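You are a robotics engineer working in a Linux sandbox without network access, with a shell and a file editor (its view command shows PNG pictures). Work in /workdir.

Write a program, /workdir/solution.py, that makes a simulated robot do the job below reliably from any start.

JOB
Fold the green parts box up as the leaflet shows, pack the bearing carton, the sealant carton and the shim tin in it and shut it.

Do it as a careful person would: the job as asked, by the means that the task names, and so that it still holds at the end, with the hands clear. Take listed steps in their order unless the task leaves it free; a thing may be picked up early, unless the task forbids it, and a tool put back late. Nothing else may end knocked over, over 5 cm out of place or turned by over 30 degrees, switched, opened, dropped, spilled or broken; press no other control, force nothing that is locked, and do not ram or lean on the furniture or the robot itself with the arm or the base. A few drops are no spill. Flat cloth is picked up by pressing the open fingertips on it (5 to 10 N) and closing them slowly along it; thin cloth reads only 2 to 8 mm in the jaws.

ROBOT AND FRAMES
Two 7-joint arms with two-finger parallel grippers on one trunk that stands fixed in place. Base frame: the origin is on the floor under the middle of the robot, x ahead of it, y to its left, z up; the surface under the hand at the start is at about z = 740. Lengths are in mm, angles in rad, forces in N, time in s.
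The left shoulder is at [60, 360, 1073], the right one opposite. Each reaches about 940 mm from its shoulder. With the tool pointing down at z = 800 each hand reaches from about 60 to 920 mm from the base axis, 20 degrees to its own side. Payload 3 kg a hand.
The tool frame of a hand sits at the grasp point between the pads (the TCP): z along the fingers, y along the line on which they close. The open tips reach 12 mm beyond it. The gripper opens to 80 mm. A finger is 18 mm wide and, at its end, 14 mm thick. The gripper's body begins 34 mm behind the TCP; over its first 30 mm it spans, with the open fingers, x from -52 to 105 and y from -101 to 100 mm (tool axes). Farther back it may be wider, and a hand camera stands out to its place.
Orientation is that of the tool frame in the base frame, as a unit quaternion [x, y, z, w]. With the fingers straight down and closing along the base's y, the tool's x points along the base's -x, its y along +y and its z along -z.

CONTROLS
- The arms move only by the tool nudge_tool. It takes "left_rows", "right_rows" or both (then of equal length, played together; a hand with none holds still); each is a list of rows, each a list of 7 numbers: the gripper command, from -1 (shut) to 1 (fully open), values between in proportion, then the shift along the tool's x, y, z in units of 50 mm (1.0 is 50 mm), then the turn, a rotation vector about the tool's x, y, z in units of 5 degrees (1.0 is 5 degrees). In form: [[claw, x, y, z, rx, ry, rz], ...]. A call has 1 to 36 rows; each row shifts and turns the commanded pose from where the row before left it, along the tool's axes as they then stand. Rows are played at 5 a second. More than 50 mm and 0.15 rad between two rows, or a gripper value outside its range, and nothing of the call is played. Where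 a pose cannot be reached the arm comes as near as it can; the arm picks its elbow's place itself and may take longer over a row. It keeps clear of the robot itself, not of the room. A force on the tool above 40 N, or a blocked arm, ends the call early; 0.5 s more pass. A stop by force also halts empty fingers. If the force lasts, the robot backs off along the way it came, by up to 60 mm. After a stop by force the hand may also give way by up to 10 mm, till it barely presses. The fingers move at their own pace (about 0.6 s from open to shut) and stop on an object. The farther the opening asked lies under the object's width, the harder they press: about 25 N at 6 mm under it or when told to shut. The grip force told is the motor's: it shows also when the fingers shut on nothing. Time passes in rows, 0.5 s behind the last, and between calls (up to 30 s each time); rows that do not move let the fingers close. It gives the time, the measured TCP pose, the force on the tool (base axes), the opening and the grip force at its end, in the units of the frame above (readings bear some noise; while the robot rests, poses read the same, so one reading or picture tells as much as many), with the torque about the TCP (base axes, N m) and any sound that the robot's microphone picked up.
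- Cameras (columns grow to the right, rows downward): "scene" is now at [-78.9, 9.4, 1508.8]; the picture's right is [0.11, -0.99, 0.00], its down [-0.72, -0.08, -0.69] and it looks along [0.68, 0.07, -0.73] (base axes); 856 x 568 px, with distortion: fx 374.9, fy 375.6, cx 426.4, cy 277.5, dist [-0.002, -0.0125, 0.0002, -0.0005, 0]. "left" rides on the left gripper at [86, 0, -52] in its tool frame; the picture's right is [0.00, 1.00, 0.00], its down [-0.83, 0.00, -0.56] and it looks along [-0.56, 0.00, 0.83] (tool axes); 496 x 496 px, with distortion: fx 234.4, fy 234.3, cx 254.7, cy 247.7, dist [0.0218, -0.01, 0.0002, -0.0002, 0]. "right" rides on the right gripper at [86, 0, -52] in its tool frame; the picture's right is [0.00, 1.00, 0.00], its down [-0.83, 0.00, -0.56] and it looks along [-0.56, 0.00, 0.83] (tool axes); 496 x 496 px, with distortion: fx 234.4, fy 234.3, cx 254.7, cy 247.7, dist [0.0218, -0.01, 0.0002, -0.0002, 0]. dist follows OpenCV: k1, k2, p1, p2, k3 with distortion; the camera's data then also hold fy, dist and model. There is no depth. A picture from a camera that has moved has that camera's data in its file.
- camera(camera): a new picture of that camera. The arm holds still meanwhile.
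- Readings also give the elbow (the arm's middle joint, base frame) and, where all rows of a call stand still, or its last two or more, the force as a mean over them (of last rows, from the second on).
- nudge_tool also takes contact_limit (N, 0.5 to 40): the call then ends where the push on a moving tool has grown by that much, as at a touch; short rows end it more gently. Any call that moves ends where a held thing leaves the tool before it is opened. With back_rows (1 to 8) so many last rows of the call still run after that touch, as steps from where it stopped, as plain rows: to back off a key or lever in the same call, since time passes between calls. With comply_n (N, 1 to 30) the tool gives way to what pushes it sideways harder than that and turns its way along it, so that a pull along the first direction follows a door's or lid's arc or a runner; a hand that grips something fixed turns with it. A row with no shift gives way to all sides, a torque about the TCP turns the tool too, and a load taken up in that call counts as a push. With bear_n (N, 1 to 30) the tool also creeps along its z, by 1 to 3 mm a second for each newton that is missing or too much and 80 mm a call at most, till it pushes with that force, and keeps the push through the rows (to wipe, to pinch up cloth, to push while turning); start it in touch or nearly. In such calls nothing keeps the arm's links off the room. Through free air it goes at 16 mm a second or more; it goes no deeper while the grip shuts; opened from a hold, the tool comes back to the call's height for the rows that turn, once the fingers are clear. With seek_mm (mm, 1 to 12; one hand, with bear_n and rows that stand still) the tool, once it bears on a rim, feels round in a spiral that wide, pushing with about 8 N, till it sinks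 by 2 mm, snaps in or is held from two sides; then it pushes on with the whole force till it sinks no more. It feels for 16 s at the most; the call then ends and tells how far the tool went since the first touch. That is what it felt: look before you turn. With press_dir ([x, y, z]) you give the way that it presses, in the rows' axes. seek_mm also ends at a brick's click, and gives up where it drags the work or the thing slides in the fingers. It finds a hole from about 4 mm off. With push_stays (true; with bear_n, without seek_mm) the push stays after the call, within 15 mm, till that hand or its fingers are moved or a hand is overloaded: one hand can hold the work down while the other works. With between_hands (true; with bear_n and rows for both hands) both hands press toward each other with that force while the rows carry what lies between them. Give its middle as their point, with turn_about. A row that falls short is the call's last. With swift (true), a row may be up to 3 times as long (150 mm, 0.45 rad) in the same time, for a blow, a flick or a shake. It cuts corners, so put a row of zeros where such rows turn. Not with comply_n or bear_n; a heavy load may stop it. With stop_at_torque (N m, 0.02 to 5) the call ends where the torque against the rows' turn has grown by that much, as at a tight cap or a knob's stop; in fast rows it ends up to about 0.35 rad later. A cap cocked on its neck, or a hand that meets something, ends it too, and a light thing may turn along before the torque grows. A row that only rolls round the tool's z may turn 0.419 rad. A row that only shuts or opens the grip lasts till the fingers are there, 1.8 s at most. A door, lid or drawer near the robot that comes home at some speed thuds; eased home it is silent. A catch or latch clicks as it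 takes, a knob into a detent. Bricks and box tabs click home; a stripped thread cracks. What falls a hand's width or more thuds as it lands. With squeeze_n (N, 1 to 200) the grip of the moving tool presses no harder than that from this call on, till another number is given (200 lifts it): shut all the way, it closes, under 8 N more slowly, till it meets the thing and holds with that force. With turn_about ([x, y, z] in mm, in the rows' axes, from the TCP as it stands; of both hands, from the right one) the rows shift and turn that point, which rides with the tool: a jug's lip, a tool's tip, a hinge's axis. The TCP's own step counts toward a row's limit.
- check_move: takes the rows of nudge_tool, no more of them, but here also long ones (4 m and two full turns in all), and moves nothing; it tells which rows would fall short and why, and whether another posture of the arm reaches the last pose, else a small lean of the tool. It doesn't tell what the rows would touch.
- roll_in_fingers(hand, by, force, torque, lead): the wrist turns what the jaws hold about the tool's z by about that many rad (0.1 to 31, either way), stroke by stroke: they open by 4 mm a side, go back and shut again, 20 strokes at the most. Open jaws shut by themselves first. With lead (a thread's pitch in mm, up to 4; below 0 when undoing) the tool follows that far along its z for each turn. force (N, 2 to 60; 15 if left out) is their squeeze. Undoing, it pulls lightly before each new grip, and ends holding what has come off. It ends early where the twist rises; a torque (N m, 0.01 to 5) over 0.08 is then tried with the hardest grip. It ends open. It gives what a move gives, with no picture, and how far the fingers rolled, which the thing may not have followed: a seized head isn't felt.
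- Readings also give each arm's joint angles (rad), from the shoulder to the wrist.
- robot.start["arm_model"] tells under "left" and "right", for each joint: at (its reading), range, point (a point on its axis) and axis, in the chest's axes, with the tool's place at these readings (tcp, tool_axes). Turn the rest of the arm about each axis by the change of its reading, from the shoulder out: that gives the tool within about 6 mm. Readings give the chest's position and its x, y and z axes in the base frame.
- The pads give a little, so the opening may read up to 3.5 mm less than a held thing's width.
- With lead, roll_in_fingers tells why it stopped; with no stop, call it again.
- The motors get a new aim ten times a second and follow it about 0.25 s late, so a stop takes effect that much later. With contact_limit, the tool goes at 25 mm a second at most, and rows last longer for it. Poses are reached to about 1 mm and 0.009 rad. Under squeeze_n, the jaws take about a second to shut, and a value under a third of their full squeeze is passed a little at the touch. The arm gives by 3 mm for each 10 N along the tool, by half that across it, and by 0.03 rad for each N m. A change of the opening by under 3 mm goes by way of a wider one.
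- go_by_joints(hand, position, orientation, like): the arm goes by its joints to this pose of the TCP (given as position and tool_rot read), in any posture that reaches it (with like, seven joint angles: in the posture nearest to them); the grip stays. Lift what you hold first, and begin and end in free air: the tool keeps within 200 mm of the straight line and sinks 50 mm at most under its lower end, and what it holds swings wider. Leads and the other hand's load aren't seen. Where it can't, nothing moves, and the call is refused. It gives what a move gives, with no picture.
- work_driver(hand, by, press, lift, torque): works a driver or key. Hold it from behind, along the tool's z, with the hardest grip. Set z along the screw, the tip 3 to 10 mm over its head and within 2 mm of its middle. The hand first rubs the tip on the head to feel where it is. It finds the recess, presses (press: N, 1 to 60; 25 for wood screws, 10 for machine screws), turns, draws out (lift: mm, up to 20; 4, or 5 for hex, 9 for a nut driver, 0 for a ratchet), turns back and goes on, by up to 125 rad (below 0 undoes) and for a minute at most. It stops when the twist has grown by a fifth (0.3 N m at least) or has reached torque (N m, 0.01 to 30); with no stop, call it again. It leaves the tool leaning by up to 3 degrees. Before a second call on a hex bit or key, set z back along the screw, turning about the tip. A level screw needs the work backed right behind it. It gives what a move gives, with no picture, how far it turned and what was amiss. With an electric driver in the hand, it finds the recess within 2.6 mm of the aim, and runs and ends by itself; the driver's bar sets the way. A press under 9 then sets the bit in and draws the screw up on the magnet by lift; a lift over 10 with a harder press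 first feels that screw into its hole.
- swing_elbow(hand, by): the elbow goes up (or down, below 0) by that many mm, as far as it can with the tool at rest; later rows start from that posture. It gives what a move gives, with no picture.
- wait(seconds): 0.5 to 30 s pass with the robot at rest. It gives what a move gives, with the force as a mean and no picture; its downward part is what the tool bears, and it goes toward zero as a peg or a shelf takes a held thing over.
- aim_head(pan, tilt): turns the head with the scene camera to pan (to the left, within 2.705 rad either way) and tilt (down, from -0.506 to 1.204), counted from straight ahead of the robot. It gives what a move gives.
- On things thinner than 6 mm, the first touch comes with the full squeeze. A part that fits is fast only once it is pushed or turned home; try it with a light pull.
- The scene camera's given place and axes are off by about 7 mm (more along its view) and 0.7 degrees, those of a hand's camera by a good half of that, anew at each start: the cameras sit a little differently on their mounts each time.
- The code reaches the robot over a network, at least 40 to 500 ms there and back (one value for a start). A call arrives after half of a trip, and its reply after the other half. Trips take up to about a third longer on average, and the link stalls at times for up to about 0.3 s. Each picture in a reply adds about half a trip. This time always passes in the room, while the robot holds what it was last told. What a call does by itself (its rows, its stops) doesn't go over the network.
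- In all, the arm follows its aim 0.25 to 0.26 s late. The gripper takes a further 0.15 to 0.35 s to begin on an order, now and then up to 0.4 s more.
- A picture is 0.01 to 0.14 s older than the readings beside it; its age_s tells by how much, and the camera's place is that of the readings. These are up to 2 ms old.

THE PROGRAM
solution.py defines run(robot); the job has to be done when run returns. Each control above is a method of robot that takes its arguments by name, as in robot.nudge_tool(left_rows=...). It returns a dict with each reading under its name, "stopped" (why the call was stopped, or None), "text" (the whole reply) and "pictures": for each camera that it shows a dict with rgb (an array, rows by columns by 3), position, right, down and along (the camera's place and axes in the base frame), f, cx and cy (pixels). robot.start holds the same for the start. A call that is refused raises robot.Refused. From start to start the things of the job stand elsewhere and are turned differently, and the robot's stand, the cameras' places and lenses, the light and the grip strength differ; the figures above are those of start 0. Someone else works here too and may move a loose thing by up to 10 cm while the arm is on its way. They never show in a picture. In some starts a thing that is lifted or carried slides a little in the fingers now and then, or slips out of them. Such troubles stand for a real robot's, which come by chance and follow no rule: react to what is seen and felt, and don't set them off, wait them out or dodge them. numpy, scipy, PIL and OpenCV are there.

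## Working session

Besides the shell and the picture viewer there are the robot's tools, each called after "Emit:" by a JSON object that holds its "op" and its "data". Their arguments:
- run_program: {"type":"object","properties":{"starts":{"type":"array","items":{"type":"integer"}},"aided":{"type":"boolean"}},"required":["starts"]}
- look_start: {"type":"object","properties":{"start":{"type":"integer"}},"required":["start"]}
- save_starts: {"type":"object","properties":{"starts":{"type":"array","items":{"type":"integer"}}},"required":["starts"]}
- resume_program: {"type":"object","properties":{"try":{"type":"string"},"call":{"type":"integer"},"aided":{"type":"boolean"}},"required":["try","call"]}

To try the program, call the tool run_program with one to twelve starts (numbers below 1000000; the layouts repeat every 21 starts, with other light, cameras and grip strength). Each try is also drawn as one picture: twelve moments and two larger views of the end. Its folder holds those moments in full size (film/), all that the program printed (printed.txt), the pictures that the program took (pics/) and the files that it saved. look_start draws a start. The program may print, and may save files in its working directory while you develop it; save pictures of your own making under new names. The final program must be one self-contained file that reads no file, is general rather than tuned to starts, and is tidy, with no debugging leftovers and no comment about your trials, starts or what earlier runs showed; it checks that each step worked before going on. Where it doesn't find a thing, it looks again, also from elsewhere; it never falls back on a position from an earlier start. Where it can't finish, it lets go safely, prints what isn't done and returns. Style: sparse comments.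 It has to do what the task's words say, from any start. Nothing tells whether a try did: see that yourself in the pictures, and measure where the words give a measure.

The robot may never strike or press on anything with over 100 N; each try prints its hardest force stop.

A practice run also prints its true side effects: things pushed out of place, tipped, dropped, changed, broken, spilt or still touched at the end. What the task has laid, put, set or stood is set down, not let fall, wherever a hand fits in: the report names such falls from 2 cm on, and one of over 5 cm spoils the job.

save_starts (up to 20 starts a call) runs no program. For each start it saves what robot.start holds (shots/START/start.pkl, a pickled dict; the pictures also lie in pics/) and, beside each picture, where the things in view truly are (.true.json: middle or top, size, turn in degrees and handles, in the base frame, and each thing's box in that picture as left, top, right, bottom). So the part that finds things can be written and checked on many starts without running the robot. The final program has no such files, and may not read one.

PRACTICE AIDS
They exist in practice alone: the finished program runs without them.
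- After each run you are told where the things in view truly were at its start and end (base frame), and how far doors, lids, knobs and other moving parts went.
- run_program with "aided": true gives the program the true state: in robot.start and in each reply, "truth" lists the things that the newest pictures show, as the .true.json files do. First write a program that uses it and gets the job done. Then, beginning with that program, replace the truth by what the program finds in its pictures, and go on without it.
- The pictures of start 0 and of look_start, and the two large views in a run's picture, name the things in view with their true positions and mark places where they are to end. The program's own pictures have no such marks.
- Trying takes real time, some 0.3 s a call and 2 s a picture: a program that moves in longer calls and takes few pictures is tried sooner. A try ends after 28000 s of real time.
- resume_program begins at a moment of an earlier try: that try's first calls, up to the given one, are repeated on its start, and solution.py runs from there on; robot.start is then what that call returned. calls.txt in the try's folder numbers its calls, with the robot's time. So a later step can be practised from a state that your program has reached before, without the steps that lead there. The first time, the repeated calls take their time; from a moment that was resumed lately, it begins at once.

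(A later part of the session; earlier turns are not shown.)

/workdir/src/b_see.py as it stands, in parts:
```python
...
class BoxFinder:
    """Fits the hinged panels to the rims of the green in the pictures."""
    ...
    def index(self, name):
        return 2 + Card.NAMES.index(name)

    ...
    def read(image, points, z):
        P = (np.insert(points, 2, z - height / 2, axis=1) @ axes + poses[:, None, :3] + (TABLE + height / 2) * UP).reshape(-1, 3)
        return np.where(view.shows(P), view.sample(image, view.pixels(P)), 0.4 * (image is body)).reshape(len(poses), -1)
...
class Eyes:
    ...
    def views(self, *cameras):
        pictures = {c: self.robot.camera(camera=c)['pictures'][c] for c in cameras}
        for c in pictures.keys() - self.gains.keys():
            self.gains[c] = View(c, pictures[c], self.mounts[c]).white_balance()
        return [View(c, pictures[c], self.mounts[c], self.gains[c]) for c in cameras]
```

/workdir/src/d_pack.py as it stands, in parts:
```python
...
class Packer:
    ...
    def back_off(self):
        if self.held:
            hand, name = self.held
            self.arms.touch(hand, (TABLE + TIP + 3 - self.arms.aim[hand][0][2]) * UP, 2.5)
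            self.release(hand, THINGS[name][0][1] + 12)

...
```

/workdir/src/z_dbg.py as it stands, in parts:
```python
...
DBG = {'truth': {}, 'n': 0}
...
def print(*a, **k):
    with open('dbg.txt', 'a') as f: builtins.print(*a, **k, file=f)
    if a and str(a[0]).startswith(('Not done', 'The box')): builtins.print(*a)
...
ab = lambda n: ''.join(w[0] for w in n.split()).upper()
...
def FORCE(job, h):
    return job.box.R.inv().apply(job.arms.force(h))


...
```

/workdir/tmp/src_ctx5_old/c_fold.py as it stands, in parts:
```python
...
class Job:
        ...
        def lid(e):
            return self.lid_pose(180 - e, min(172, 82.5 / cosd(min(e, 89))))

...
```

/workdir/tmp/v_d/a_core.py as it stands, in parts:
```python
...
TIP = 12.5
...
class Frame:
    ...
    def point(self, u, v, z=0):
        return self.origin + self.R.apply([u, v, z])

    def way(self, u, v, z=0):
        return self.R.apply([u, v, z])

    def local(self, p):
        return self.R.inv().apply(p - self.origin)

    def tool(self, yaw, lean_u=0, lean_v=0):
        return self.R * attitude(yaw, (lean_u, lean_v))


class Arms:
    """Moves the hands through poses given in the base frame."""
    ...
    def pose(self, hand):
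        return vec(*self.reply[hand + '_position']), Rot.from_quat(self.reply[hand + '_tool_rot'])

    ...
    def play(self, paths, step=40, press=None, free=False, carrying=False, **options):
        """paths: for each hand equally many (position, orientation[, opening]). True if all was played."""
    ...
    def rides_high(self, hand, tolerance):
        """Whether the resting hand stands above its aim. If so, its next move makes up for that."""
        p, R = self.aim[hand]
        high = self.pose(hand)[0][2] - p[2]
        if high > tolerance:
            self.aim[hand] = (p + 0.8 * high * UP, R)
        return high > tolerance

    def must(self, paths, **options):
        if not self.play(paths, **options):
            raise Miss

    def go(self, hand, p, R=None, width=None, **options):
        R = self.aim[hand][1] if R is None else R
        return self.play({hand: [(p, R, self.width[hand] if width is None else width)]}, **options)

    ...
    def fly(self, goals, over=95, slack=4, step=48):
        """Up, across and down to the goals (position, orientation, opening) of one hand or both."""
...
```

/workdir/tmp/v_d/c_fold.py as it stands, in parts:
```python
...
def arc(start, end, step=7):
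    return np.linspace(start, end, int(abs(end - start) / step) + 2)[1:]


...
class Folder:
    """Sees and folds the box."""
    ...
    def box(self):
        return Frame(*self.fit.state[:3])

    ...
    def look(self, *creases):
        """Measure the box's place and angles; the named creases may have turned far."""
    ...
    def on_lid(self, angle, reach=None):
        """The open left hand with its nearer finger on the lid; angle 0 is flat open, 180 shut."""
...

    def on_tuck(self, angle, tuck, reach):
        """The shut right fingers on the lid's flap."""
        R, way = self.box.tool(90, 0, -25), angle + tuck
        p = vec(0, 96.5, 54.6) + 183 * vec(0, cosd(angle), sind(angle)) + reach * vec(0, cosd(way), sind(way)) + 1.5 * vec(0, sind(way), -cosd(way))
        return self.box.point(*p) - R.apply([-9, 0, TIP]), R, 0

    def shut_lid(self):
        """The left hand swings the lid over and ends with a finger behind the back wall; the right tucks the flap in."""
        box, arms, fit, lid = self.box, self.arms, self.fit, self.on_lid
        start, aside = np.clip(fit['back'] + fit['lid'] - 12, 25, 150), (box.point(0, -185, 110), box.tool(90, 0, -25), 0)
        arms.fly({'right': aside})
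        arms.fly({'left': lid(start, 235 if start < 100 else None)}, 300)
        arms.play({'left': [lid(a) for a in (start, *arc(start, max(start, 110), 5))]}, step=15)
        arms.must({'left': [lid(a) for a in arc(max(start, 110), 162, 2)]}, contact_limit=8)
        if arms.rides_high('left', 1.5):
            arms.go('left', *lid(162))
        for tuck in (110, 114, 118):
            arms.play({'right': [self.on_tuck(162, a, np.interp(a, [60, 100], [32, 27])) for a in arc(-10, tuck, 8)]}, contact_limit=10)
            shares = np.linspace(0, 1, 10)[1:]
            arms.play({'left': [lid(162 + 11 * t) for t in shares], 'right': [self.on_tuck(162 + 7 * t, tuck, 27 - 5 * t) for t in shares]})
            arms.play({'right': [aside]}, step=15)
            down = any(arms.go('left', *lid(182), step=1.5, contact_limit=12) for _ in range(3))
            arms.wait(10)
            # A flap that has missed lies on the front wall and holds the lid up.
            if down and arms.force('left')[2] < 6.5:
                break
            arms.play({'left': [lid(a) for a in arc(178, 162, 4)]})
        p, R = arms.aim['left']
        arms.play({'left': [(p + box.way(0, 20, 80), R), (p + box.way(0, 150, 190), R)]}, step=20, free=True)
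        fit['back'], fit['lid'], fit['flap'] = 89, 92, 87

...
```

```bash
cd /workdir; sed -n 36,46p src/c_fold.py; sed -n 366,402p src/c_fold.py; grep -n -A32 "^class Card" src/b_see.py; grep -n -A14 "^class BoxFinder" src/b_see.py
cat > tmp/h104.py <<'E'

def ALL(job, tag):
    DBG['truth'] = {}
    job.eyes.views('scene', 'right'); T = DBG['truth']; b = T.get('green parts box', {})
    builtins.print(tag, FORCE(job, 'left'), job.box.local(job.arms.pose('left')[0]), b.get('centre'), b.get('yaw'), b.get('tilt'), ' '.join(f"{ab(n)}={t['now']:.1f}" for n, t in T.items() if ab(n) in 'BW L LF LLW RLW LS RS LBE RBE'.split()))

def setup(robot):
    arms, eyes = Arms(robot), Eyes(robot)
    job = Folder(arms, eyes); f = job.fit
    f.state[:3] = 655, -29, 3.2
    for su in (-1, 1):
        f['side', su], f['ear', su, 1], f['ear', su, -1], f['wing', su] = 89, 84, 90, 86.5
    f['front'], f['top'], f['inner'], f['back'], f['lid'], f['flap'] = 90, 89, 91, 32, 0, 42
    return job

def run(robot):
    job = setup(robot); arms = job.arms
    builtins.print(robot.start.get('stopped'))
    ALL(job, 'stop')
    a = min(range(100, 160), key=lambda a: np.linalg.norm(job.on_lid(a)[0] - arms.aim['left'][0]))
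    builtins.print('angle', a, job.box.R.inv().apply(arms.aim['left'][0] - job.on_lid(a)[0]))
E
cat src/a_core.py src/b_see.py src/c_fold.py src/d_pack.py src/m_main.py src/z_dbg.py tmp/h104.py > solution.py; python3 -m py_compile solution.py
```

```text
class Folder:
    """Sees and folds the box."""

    def __init__(self, arms, eyes):
        self.arms, self.eyes = arms, eyes
        self.fit = BoxFinder()

    @property
    def box(self):
        return Frame(*self.fit.state[:3])

        self.achieve('pulling the tray into reach', lambda: self.near(TRAY_PLACE, distance, 5.5), self.drag)

    def fold_wing(self, su):
        self.place_tray()
        box, angle = self.box, self.fit['wing', su]
        hand, other = HANDS if su > 0 else HANDS[::-1]
        R = box.tool(-180 if su > 0 else 0)
        self.arms.fly({'left': (box.point(100, 370, 130), box.tool(-180), 0)})
        if su > 0:
            self.hold(other, -48, 228, box.tool(0, -10, -21))
        else:
            self.arms.fly({'right': (box.point(-160, 150, 110), R, 0)})
            self.hold(other, 45, 285, box.tool(-180, 20, 20), draw=0.16)
        pusher = Pusher(box.point(su * 87.4, 256 + su * 24), box.way(su, 0), box.way(0, su), R, 10)
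        self.fold_flap(hand, pusher, 44, angle, 160 if angle < 70 else 162)
        self.fit['wing', su] = 90
        self.let_go(other)

    def fold_tuck(self):
        """The flap is bent no further than needed: its spring is what holds the lid shut."""
        self.place_tray()
        box, arms = self.box, self.arms
        arms.fly({'left': (box.point(0, 400, 110), box.tool(-90), 0)})
        self.hold('right', 0, 194, box.tool(0, 0, -20))
        pusher = Pusher(box.point(0, 332.5), box.way(0, 1), box.way(1, 0), box.tool(-90))
        self.lift_flap('left', pusher, 44.5, self.fit['flap'])
        R = box.tool(-90, 0, 12)

        def at(a):
            return box.point(0, 332.5 + 34 * cosd(a) + 1.5 * sind(a), 1.5 + 34 * sind(a)) - R.apply([-9, 0, TIP]), R, 0
        arms.play({'left': [pusher.on_flap(44.5, 68)] + [at(a) for a in arc(72, 112)]}, step=12)
        arms.wait(4)
        arms.play({'left': [at(a) for a in arc(112, 40, 10)]})
        arms.shift('left', 70 * UP, free=True)
        self.fit['flap'] = 65
        self.let_go('right')

28:class Card:
29-    """The blank as hinged panels. A state is x, y, yaw and then each crease's angle."""
30-    PANELS = cut_pattern()
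31-    NAMES = list(PANELS)
32-
33-    def __init__(self):
34-        self.planes, samples = [], []
35-        for k, (_, crease, way, outline) in enumerate(self.PANELS.values()):
36-            outline = np.array(outline, float)
37-            self.planes.append(ConvexHull(outline).equations)
38-            sense = np.sign(cv2.contourArea(outline.astype(np.float32), True))
39-            for a, b in zip(outline, np.roll(outline, -1, axis=0)):
40-                length = np.linalg.norm(b - a)
41-                along = (b - a) / length
42-                out = sense * vec(along[1], -along[0])
43-                for t in np.linspace(2.5, length - 2.5, int(length / 5)) * (length > 10):
44-                    p = a + t * along
45-                    samples += [(k, (*p, z), (*along, 0), (*out, 0), (0, 0, z - 1.5), not self.covers(p + 0.5 * out)) for z in (0, 3)] if length > 10 else []
46-        self.panel, self.point, self.along, self.out, self.face, self.cut = map(np.array, zip(*samples))
47-
48-    def covers(self, p):
49-        return any(cv2.pointPolygonTest(np.float32(outline), tuple(p), False) > 0 for *_, outline in self.PANELS.values())
50-
51-    def place(self, state):
52-        Rs, ts = [turn(UP, state[2]).as_matrix()], [vec(*state[:2], TABLE)]
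53-        for (parent, crease, way, _), angle in zip(list(self.PANELS.values())[1:], state[3:]):
54-            k, R, pivot = self.NAMES.index(parent), turn((way[1], -way[0], 0), angle).as_matrix(), vec(*crease, 1.5)
55-            Rs.append(Rs[k] @ R)
56-            ts.append(ts[k] + Rs[k] @ (pivot - R @ pivot))
57-        return np.array(Rs), np.array(ts)
58-
59-    def points(self, state, pick, offset=0):
60-        Rs, ts = self.place(state)
174:class BoxFinder:
175-    """Fits the hinged panels to the rims of the green in the pictures."""
176-
177-    def __init__(self):
178-        self.card = Card()
179-        self.state = np.zeros(2 + len(Card.NAMES))
180-
181-    def index(self, name):
182-        return 2 + Card.NAMES.index(name)
183-
184-    def __getitem__(self, name):
185-        return self.state[self.index(name)]
186-
187-    def __setitem__(self, name, angle):
188-        self.state[self.index(name)] = angle
```

Emit:
{"op": "resume_program", "data": {"try": "084_start104", "call": 469, "aided": true}}

```text
start 104: the program ran to its end; ended at 1054 s after 2 calls; force stops 0; side effects: spares lid is still touched; picture: runs/085_start104/film.png
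truly, at the start (base frame, mm): green parts box middle [674.0, 250.0, 741.0], turned 27.0 degrees; bearing carton middle [595.0, 23.0, 749.0], turned 60.0 degrees; green parts box inside top [673.0, 252.0, 743.0], turned 27.0 degrees; sealant carton middle [658.0, -127.0, 750.0], turned -56.0 degrees; shim tin middle [859.0, -6.0, 749.0], turned -66.0 degrees; green parts box left back ear middle [513.0, 305.0, 741.0], turned to 0.0 degrees (shut 90.0, open 0.0); green parts box back wall middle [618.0, 360.0, 741.0], turned to -0.0 degrees (shut 90.0, open 0.0); green parts box left lid wing middle [466.0, 419.0, 741.0], turned to 0.0 degrees (shut 90.0, open 0.0); green parts box lid middle [564.0, 465.0, 741.0], turned to -0.0 degrees (shut 90.0, open 0.0); green parts box left side middle [569.0, 196.0, 741.0], turned to 0.0 degrees (shut 90.0, open 0.0); green parts box right back ear middle [723.0, 413.0, 741.0], turned to 0.0 degrees (shut 90.0, open 0.0); green parts box right lid wing middle [658.0, 517.0, 741.0], turned to 0.0 degrees (shut 90.0, open 0.0); green parts box lid flap middle [512.0, 566.0, 741.0], turned to 0.0 degrees (shut 90.0, open 0.0); green parts box right side middle [779.0, 304.0, 741.0], turned to 0.0 degrees (shut 90.0, open 0.0); green parts box left front ear middle [625.0, 87.0, 741.0], turned to -0.0 degrees (shut 90.0, open 0.0); green parts box front wall middle [730.0, 141.0, 741.0], turned to -0.0 degrees (shut 90.0, open 0.0)
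truly, at the end (base frame, mm): green parts box middle [656.0, -29.0, 741.0], turned 2.0 degrees; bearing carton middle [627.0, 2.0, 752.0], turned 93.0 degrees; green parts box inside top [656.0, -28.0, 743.0], turned 2.0 degrees; sealant carton middle [698.0, -25.0, 753.0], turned -88.0 degrees; shim tin middle [631.0, -68.0, 752.0], turned -33.0 degrees; green parts box lid middle [654.0, 26.0, 865.0], turned to 54.5 degrees (shut 90.0, open 0.0); green parts box lid flap middle [657.0, -51.0, 942.0], turned to 40.0 degrees (shut 90.0, open 0.0); green parts box right lid wing middle [743.0, 11.0, 855.0], turned to 86.5 degrees (shut 90.0, open 0.0); green parts box wall top middle [660.0, -123.0, 795.0], turned to 84.0 degrees (shut 90.0, open 0.0); green parts box left lid wing middle [567.0, 4.0, 855.0], turned to 86.9 degrees (shut 90.0, open 0.0); green parts box front wall middle [660.0, -126.0, 768.0], turned to 89.5 degrees (shut 90.0, open 0.0); green parts box inner wall middle [660.0, -119.0, 769.0], turned to 95.2 degrees (shut 90.0, open 0.0); green parts box right front ear middle [723.0, -120.0, 769.0], turned to 89.9 degrees (shut 90.0, open 0.0); green parts box left front ear middle [597.0, -125.0, 769.0], turned to 89.6 degrees (shut 90.0, open 0.0); green parts box back wall middle [652.0, 75.0, 767.0], turned to 73.1 degrees (shut 90.0, open 0.0); green parts box right back ear middle [715.0, 67.0, 769.0], turned to 88.3 degrees (shut 90.0, open 0.0)
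truly, parts that move: green parts box left back ear turns from 90 (shut) to 0 (open) degrees: 0 at the start, -31.1 to 143.9 on the way, 82.8 at the end; green parts box back wall turns from 90 (shut) to 0 (open) degrees: -0 at the start, -1.5 to 73.2 on the way, 73.1 at the end; green parts box left lid wing turns from 90 (shut) to 0 (open) degrees: 0 at the start, 0 to 148 on the way, 86.9 at the end; green parts box lid turns from 90 (shut) to 0 (open) degrees: -0 at the start, -0.5 to 54.5 on the way, 54.5 at the end; green parts box left side turns from 90 (shut) to 0 (open) degrees: 0 at the start, 0 to 147.6 on the way, 88.9 at the end; green parts box right back ear turns from 90 (shut) to 0 (open) degrees: 0 at the start, -27.9 to 138.9 on the way, 88.3 at the end; green parts box right lid wing turns from 90 (shut) to 0 (open) degrees: 0 at the start, 0 to 147.2 on the way, 86.5 at the end; green parts box lid flap turns from 90 (shut) to 0 (open) degrees: 0 at the start, -0.1 to 112.5 on the way, 40 at the end
stopped in row 9 (left hand): the force on the tool changed by as much as was asked; the commanded pose now lies on the row's line, as far along as the tool got
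stop [-0.8  0.4  1. ] [  6.5  69.5 166.8] [656.0, -29.0, 741.0] 2.0 0 L=54.5 LF=40.0 RLW=86.5 LLW=86.9 BW=73.1 RBE=88.3
angle 124 [6.5 0.1 0.5]
```

```bash
cd /workdir; cp bak/solution_final_083.py solution.py; ls runs | tail -2; ls runs/085*/pics
```

```text
084_start109
085_start104
527_scene.json
527_scene.png
528_right.json
528_right.png
```

```bash
cd /workdir; python3 - <<'E'
s=open('src/c_fold.py').read()
s=s.replace("""        self.fit = BoxFinder()
""","""        self.fit, self.swung = BoxFinder(), False
""",1)
s=s.replace('''    def on_tuck(self, angle, tuck, reach):''','''    def behind_back(self, gap, lean):
        """The open left hand with its nearer fingertip behind the top of the back wall and its palm against the lid."""
        R = self.box.tool(0, 0, lean)
        return self.box.point(0, 99 + gap, 52) - R.apply([0, -54, TIP]), R, 80

    def on_tuck(self, angle, tuck, reach):''',1)
old=s[s.index("        arms.fly({'left': lid(start, 235 if"):s.index("        if arms.rides_high('left', 1.5):\n            arms.go('left', *lid(162))")]
new="""        if self.swung and start < 100:
            # A lid that has sprung back bends too early, so that its wings catch behind the ears: the wall is pushed upright first.
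            arms.fly({'left': self.behind_back(270, 22)}, 330)
            arms.must({'left': [self.behind_back(*step) for step in ((0, 24), (0, 16), (0, 8), (0, 0))] + [lid(140)]}, step=5, contact_limit=8)
            start = 140
        else:
            arms.fly({'left': lid(start, 235 if start < 100 else None)}, 300)
            arms.play({'left': [lid(a) for a in (start, *arc(start, max(start, 110), 5))]}, step=15)
        self.swung = True
        arms.must({'left': [lid(a) for a in arc(max(start, 110), 162, 2)]}, contact_limit=8)
"""
open('src/c_fold.py','w').write(s.replace(old,new,1))
h=open('tmp/h104.py').read()
h=h[:h.index('def run(robot)')]+'''def run(robot):
    job = setup(robot); job.swung = True
    job.back_off(); job.look('lid')
    try:
        job.shut_lid()
    except Miss:
        ALL(job, 'miss'); return
    job.look('lid'); builtins.print('end', job.fit['back'] + job.fit['lid'])
'''
open('tmp/h104.py','w').write(h)
E
cat src/a_core.py src/b_see.py src/c_fold.py src/d_pack.py src/m_main.py src/z_dbg.py tmp/h104.py > solution.py; python3 -m py_compile solution.py
```

```text
(no output)
```

Emit:
{"op": "resume_program", "data": {"try": "084_start104", "call": 469, "aided": true}}

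```text
start 104: the program ran to its end; ended at 1131 s after 23 calls; force stops 0; side effects: none; picture: runs/086_start104/film.png
truly, at the start (base frame, mm): green parts box middle [674.0, 250.0, 741.0], turned 27.0 degrees; bearing carton middle [595.0, 23.0, 749.0], turned 60.0 degrees; green parts box inside top [673.0, 252.0, 743.0], turned 27.0 degrees; sealant carton middle [658.0, -127.0, 750.0], turned -56.0 degrees; shim tin middle [859.0, -6.0, 749.0], turned -66.0 degrees; green parts box left back ear middle [513.0, 305.0, 741.0], turned to 0.0 degrees (shut 90.0, open 0.0); green parts box back wall middle [618.0, 360.0, 741.0], turned to -0.0 degrees (shut 90.0, open 0.0); green parts box left lid wing middle [466.0, 419.0, 741.0], turned to 0.0 degrees (shut 90.0, open 0.0); green parts box lid middle [564.0, 465.0, 741.0], turned to -0.0 degrees (shut 90.0, open 0.0); green parts box left side middle [569.0, 196.0, 741.0], turned to 0.0 degrees (shut 90.0, open 0.0); green parts box right back ear middle [723.0, 413.0, 741.0], turned to 0.0 degrees (shut 90.0, open 0.0); green parts box right lid wing middle [658.0, 517.0, 741.0], turned to 0.0 degrees (shut 90.0, open 0.0); green parts box lid flap middle [512.0, 566.0, 741.0], turned to 0.0 degrees (shut 90.0, open 0.0); green parts box right side middle [779.0, 304.0, 741.0], turned to 0.0 degrees (shut 90.0, open 0.0); green parts box left front ear middle [625.0, 87.0, 741.0], turned to -0.0 degrees (shut 90.0, open 0.0); green parts box front wall middle [730.0, 141.0, 741.0], turned to -0.0 degrees (shut 90.0, open 0.0)
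truly, at the end (base frame, mm): green parts box middle [656.0, -56.0, 741.0], turned 1.0 degrees; bearing carton middle [627.0, -22.0, 752.0], turned 92.0 degrees; green parts box inside top [656.0, -55.0, 743.0], turned 1.0 degrees; sealant carton middle [698.0, -50.0, 753.0], turned -89.0 degrees; shim tin middle [630.0, -92.0, 752.0], turned -34.0 degrees; green parts box lid flap middle [655.0, 8.0, 970.0], turned to 48.5 degrees (shut 90.0, open 0.0); green parts box left lid wing middle [567.0, 28.0, 870.0], turned to 87.3 degrees (shut 90.0, open 0.0); green parts box lid middle [654.0, 50.0, 872.0], turned to 53.1 degrees (shut 90.0, open 0.0); green parts box wall top middle [658.0, -150.0, 795.0], turned to 83.9 degrees (shut 90.0, open 0.0); green parts box left side middle [564.0, -58.0, 768.0], turned to 88.9 degrees (shut 90.0, open 0.0); green parts box inner wall middle [658.0, -146.0, 769.0], turned to 95.3 degrees (shut 90.0, open 0.0); green parts box front wall middle [658.0, -153.0, 768.0], turned to 89.5 degrees (shut 90.0, open 0.0); green parts box left back ear middle [592.0, 37.0, 769.0], turned to 86.4 degrees (shut 90.0, open 0.0); green parts box right lid wing middle [743.0, 31.0, 870.0], turned to 86.7 degrees (shut 90.0, open 0.0); green parts box back wall middle [654.0, 57.0, 762.0], turned to 51.3 degrees (shut 90.0, open 0.0); green parts box right side middle [748.0, -54.0, 768.0], turned to 88.9 degrees (shut 90.0, open 0.0)
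truly, parts that move: green parts box left back ear turns from 90 (shut) to 0 (open) degrees: 0 at the start, 0 to 90.9 on the way, 86.4 at the end; green parts box back wall turns from 90 (shut) to 0 (open) degrees: -0 at the start, -0 to 89.7 on the way, 51.3 at the end; green parts box left lid wing turns from 90 (shut) to 0 (open) degrees: 0 at the start, 0 to 87.8 on the way, 87.3 at the end; green parts box lid turns from 90 (shut) to 0 (open) degrees: -0 at the start, -0 to 86 on the way, 53.1 at the end; green parts box left side turns from 90 (shut) to 0 (open) degrees: 0 at the start, 0 to 88.9 on the way, 88.9 at the end; green parts box right back ear turns from 90 (shut) to 0 (open) degrees: 0 at the start, 0 to 90.9 on the way, 90.9 at the end; green parts box right lid wing turns from 90 (shut) to 0 (open) degrees: 0 at the start, 0 to 87.8 on the way, 86.7 at the end; green parts box lid flap turns from 90 (shut) to 0 (open) degrees: 0 at the start, 0 to 123.4 on the way, 48.5 at the end
end 102.23118328295716
```

```bash
cd /workdir; cp bak/solution_final_083.py solution.py; cat runs/086*/dbg.txt
```

```text
  gains left [1.18, 1.31, 1.48]
  gains right [1.12, 1.21, 1.24]
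t1062 L1 q0.71 [655.8 -28.8   2.4] err [-0.2  0.2 -0.6] FW=80/90 WT=89/84 BW=31/28 L=19/22 RLW=81/86
t1131 L2 q0.63 [655.5 -53.5   1.4] err [-0.5  2.5  0.4] WT=89/84 BW=59/51 L=43/53 LF=79/48 RLW=76/87
```

View /workdir/tmp/pre.png

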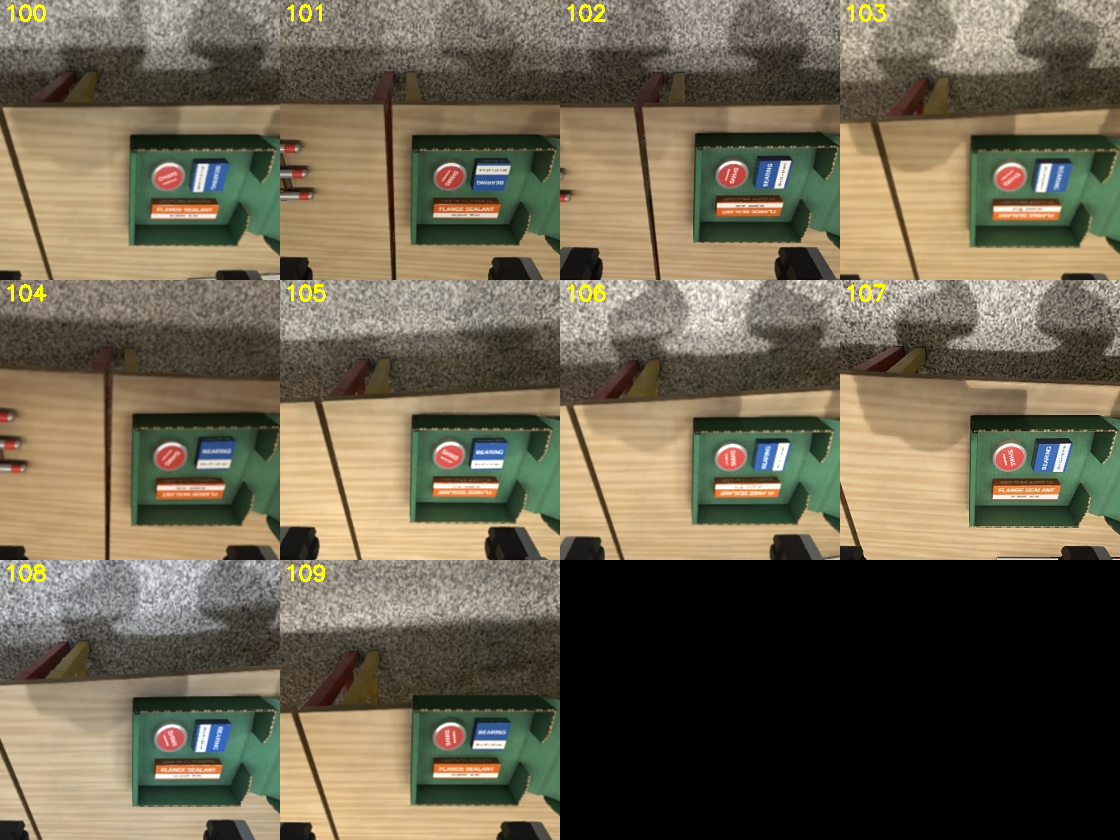

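View /workdir/tmp/post.png

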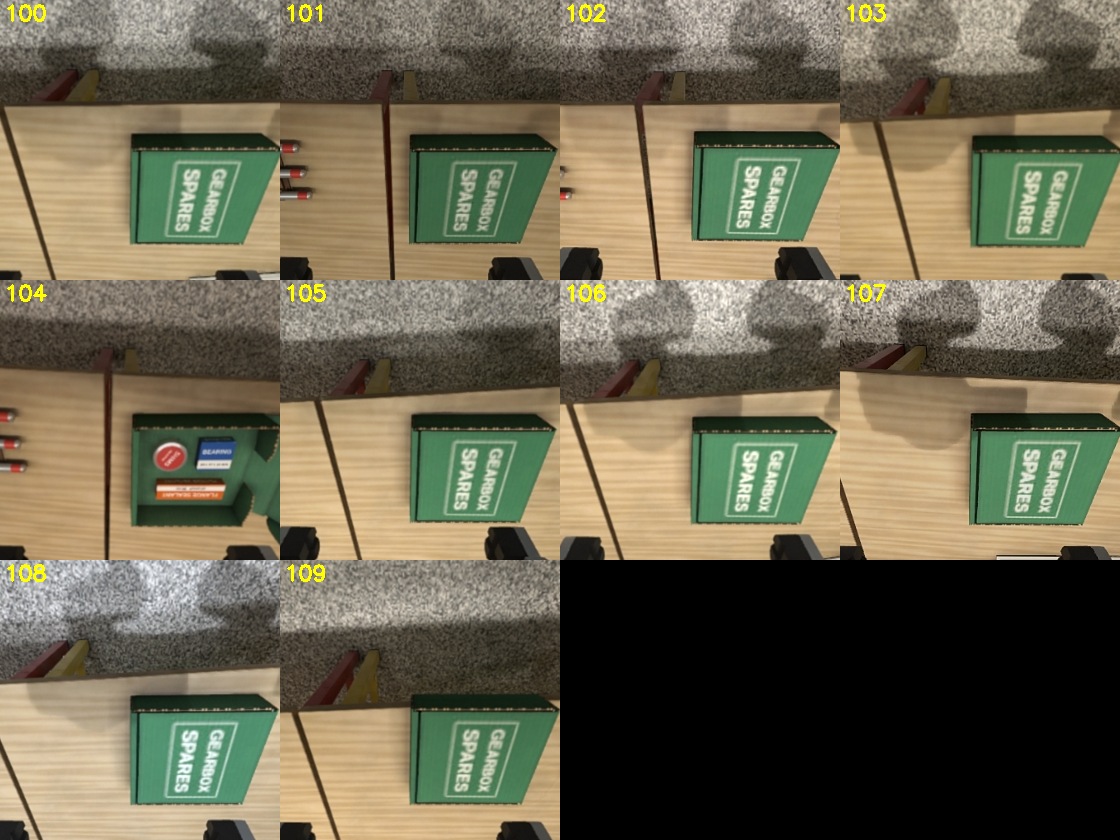

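```bash
cd /workdir; python3 - <<'E'
s=open('src/c_fold.py').read()
s=s.replace("""            arms.fly({'left': self.behind_back(270, 22)}, 330)
""","""            arms.fly({'left': self.behind_back(270, 22)}, 330)
            brace = box.point(0, -98.5, 22) - aside[1].apply([-9, 0, TIP])
            arms.must({'right': [(brace + box.way(0, -gap), aside[1]) for gap in (15, 0)]}, step=8)
""",1)
s=s.replace("""            start = 140
""","""            arms.play({'right': [aside]}, step=15)
            start = 140
""",1)
open('src/c_fold.py','w').write(s)
E
cat src/a_core.py src/b_see.py src/c_fold.py src/d_pack.py src/m_main.py src/z_dbg.py tmp/h104.py > solution.py; python3 -m py_compile solution.py
```

```text
(no output)
```

Emit:
{"op": "resume_program", "data": {"try": "084_start104", "call": 469, "aided": true}}

```text
start 104: the program ran to its end; ended at 1093 s after 14 calls; force stops 0; side effects: spares front is still touched; spares lid is still touched; picture: runs/087_start104/film.png
truly, at the start (base frame, mm): green parts box middle [674.0, 250.0, 741.0], turned 27.0 degrees; bearing carton middle [595.0, 23.0, 749.0], turned 60.0 degrees; green parts box inside top [673.0, 252.0, 743.0], turned 27.0 degrees; sealant carton middle [658.0, -127.0, 750.0], turned -56.0 degrees; shim tin middle [859.0, -6.0, 749.0], turned -66.0 degrees; green parts box left back ear middle [513.0, 305.0, 741.0], turned to 0.0 degrees (shut 90.0, open 0.0); green parts box back wall middle [618.0, 360.0, 741.0], turned to -0.0 degrees (shut 90.0, open 0.0); green parts box left lid wing middle [466.0, 419.0, 741.0], turned to 0.0 degrees (shut 90.0, open 0.0); green parts box lid middle [564.0, 465.0, 741.0], turned to -0.0 degrees (shut 90.0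, open 0.0); green parts box left side middle [569.0, 196.0, 741.0], turned to 0.0 degrees (shut 90.0, open 0.0); green parts box right back ear middle [723.0, 413.0, 741.0], turned to 0.0 degrees (shut 90.0, open 0.0); green parts box right lid wing middle [658.0, 517.0, 741.0], turned to 0.0 degrees (shut 90.0, open 0.0); green parts box lid flap middle [512.0, 566.0, 741.0], turned to 0.0 degrees (shut 90.0, open 0.0); green parts box right side middle [779.0, 304.0, 741.0], turned to 0.0 degrees (shut 90.0, open 0.0); green parts box left front ear middle [625.0, 87.0, 741.0], turned to -0.0 degrees (shut 90.0, open 0.0); green parts box front wall middle [730.0, 141.0, 741.0], turned to -0.0 degrees (shut 90.0, open 0.0)
truly, at the end (base frame, mm): green parts box middle [656.0, -31.0, 741.0], turned 2.0 degrees; bearing carton middle [626.0, 1.0, 752.0], turned 93.0 degrees; green parts box inside top [656.0, -29.0, 743.0], turned 2.0 degrees; sealant carton middle [697.0, -26.0, 753.0], turned -88.0 degrees; shim tin middle [631.0, -69.0, 752.0], turned -33.0 degrees; green parts box front wall middle [660.0, -127.0, 768.0], turned to 89.5 degrees (shut 90.0, open 0.0); green parts box inner wall middle [660.0, -120.0, 769.0], turned to 95.2 degrees (shut 90.0, open 0.0); green parts box wall top middle [660.0, -124.0, 795.0], turned to 84.0 degrees (shut 90.0, open 0.0); green parts box back wall middle [652.0, 73.0, 767.0], turned to 74.4 degrees (shut 90.0, open 0.0); green parts box left back ear middle [590.0, 61.0, 769.0], turned to 88.4 degrees (shut 90.0, open 0.0); green parts box right back ear middle [715.0, 66.0, 769.0], turned to 88.4 degrees (shut 90.0, open 0.0); green parts box lid middle [653.0, 55.0, 881.0], turned to 31.7 degrees (shut 90.0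, open 0.0); green parts box left side middle [564.0, -34.0, 768.0], turned to 88.9 degrees (shut 90.0, open 0.0); green parts box right side middle [748.0, -27.0, 768.0], turned to 88.8 degrees (shut 90.0, open 0.0); green parts box left lid wing middle [566.0, 30.0, 878.0], turned to 86.9 degrees (shut 90.0, open 0.0); green parts box right lid wing middle [742.0, 37.0, 878.0], turned to 86.4 degrees (shut 90.0, open 0.0)
truly, parts that move: green parts box left back ear turns from 90 (shut) to 0 (open) degrees: 0 at the start, 0 to 88.4 on the way, 88.4 at the end; green parts box back wall turns from 90 (shut) to 0 (open) degrees: -0 at the start, -0 to 74.6 on the way, 74.4 at the end; green parts box left lid wing turns from 90 (shut) to 0 (open) degrees: 0 at the start, 0 to 86.9 on the way, 86.9 at the end; green parts box lid turns from 90 (shut) to 0 (open) degrees: -0 at the start, -0 to 54.5 on the way, 31.7 at the end; green parts box left side turns from 90 (shut) to 0 (open) degrees: 0 at the start, 0 to 88.9 on the way, 88.9 at the end; green parts box right back ear turns from 90 (shut) to 0 (open) degrees: 0 at the start, 0 to 88.4 on the way, 88.4 at the end; green parts box right lid wing turns from 90 (shut) to 0 (open) degrees: 0 at the start, 0 to 86.5 on the way, 86.4 at the end; green parts box lid flap turns from 90 (shut) to 0 (open) degrees: 0 at the start, 0 to 40.1 on the way, 40.1 at the end
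miss [-0.6  1.3  2.1] [  0.2 163.   46. ] [656.0, -31.0, 741.0] 2.0 0 BW=74.4 LBE=88.4 RBE=88.4 L=31.7 LS=88.9 RS=88.8 LLW=86.9 RLW=86.4
```

```bash
cd /workdir; cp bak/solution_final_083.py solution.py; cat runs/087*/dbg.txt; python3 - <<'E'
import json,glob
for l in open(glob.glob('runs/087*/log.txt')[0]):
    r=json.loads(l); print(r['t'],r['left_position'],r['left_force'],r['right_position'],r['right_force'],(r['stopped'] or '')[:30])
E
for d in runs/083_start* runs/084_start*; do echo $d $(ls $d/pics/*_scene.png | wc -l) $(ls $d/pics/*_scene.png | xargs -n1 basename | tr '\n' ' '); done
```

```text
  gains left [1.18, 1.31, 1.48]
  gains right [1.12, 1.21, 1.24]
t1063 L1 q0.70 [655.8 -28.4   2.5] err [-0.2  0.6 -0.5] FW=79/90 WT=89/84 BW=32/28 L=17/21
  MISS [('<module>', 74), ('run', 1693), ('shut_lid', 1074), ('must', 177)]
  gains scene [1.9, 1.86, 1.77]
1054.3 [657.9, 42.9, 926.9] [1.1, -0.8, -0.1] [664.9, -212.8, 850.0] [-0.4, -0.3, -0.1] 
1055.0 [657.9, 42.8, 926.7] [0.1, 0.7, -0.2] [664.4, -212.0, 868.8] [0.4, -0.3, -0.4] 
1056.0 [657.9, 47.3, 927.1] [-0.7, 0.1, -0.3] [664.3, -223.4, 869.2] [0.0, 0.3, -0.6] 
1059.1 [503.5, 163.3, 1029.8] [0.2, 0.0, -0.3] [664.0, -223.4, 869.5] [-0.3, -1.4, 0.3] 
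1062.8 [503.3, 163.3, 1029.8] [0.4, -0.5, 0.0] [520.3, -145.9, 1032.2] [0.3, -0.1, 0.1] 
1073.5 [503.4, 162.9, 1030.0] [-0.2, -0.7, 0.2] [663.2, -214.6, 851.2] [-0.4, -0.2, -0.3] 
1077.2 [635.9, 394.2, 784.9] [0.1, -0.6, 0.5] [663.6, -214.1, 851.3] [0.8, 0.6, 0.1] 
1080.7 [635.6, 393.5, 784.4] [-0.9, -0.1, -0.8] [660.7, -141.1, 770.2] [0.3, -0.8, -0.1] 
1088.5 [645.0, 217.7, 783.1] [0.0, 0.0, -0.7] [660.7, -141.2, 770.3] [-0.5, 0.1, 0.4] 
1093.0 [648.9, 134.5, 786.0] [-0.7, 1.3, 2.1] [661.1, -141.9, 770.9] [0.4, -2.1, 0.1] stopped in row 19 (left hand):
runs/083_start100 3 000_scene.png 001_scene.png 396_scene.png
runs/083_start101 3 000_scene.png 001_scene.png 399_scene.png
runs/083_start102 2 000_scene.png 001_scene.png
runs/084_start103 2 000_scene.png 001_scene.png
runs/084_start104 4 000_scene.png 001_scene.png 456_scene.png 483_scene.png
runs/084_start105 4 000_scene.png 001_scene.png 041_scene.png 116_scene.png
runs/084_start106 3 000_scene.png 001_scene.png 500_scene.png
runs/084_start107 2 000_scene.png 001_scene.png
runs/084_start108 4 000_scene.png 001_scene.png 390_scene.png 413_scene.png
runs/084_start109 2 000_scene.png 001_scene.png
```

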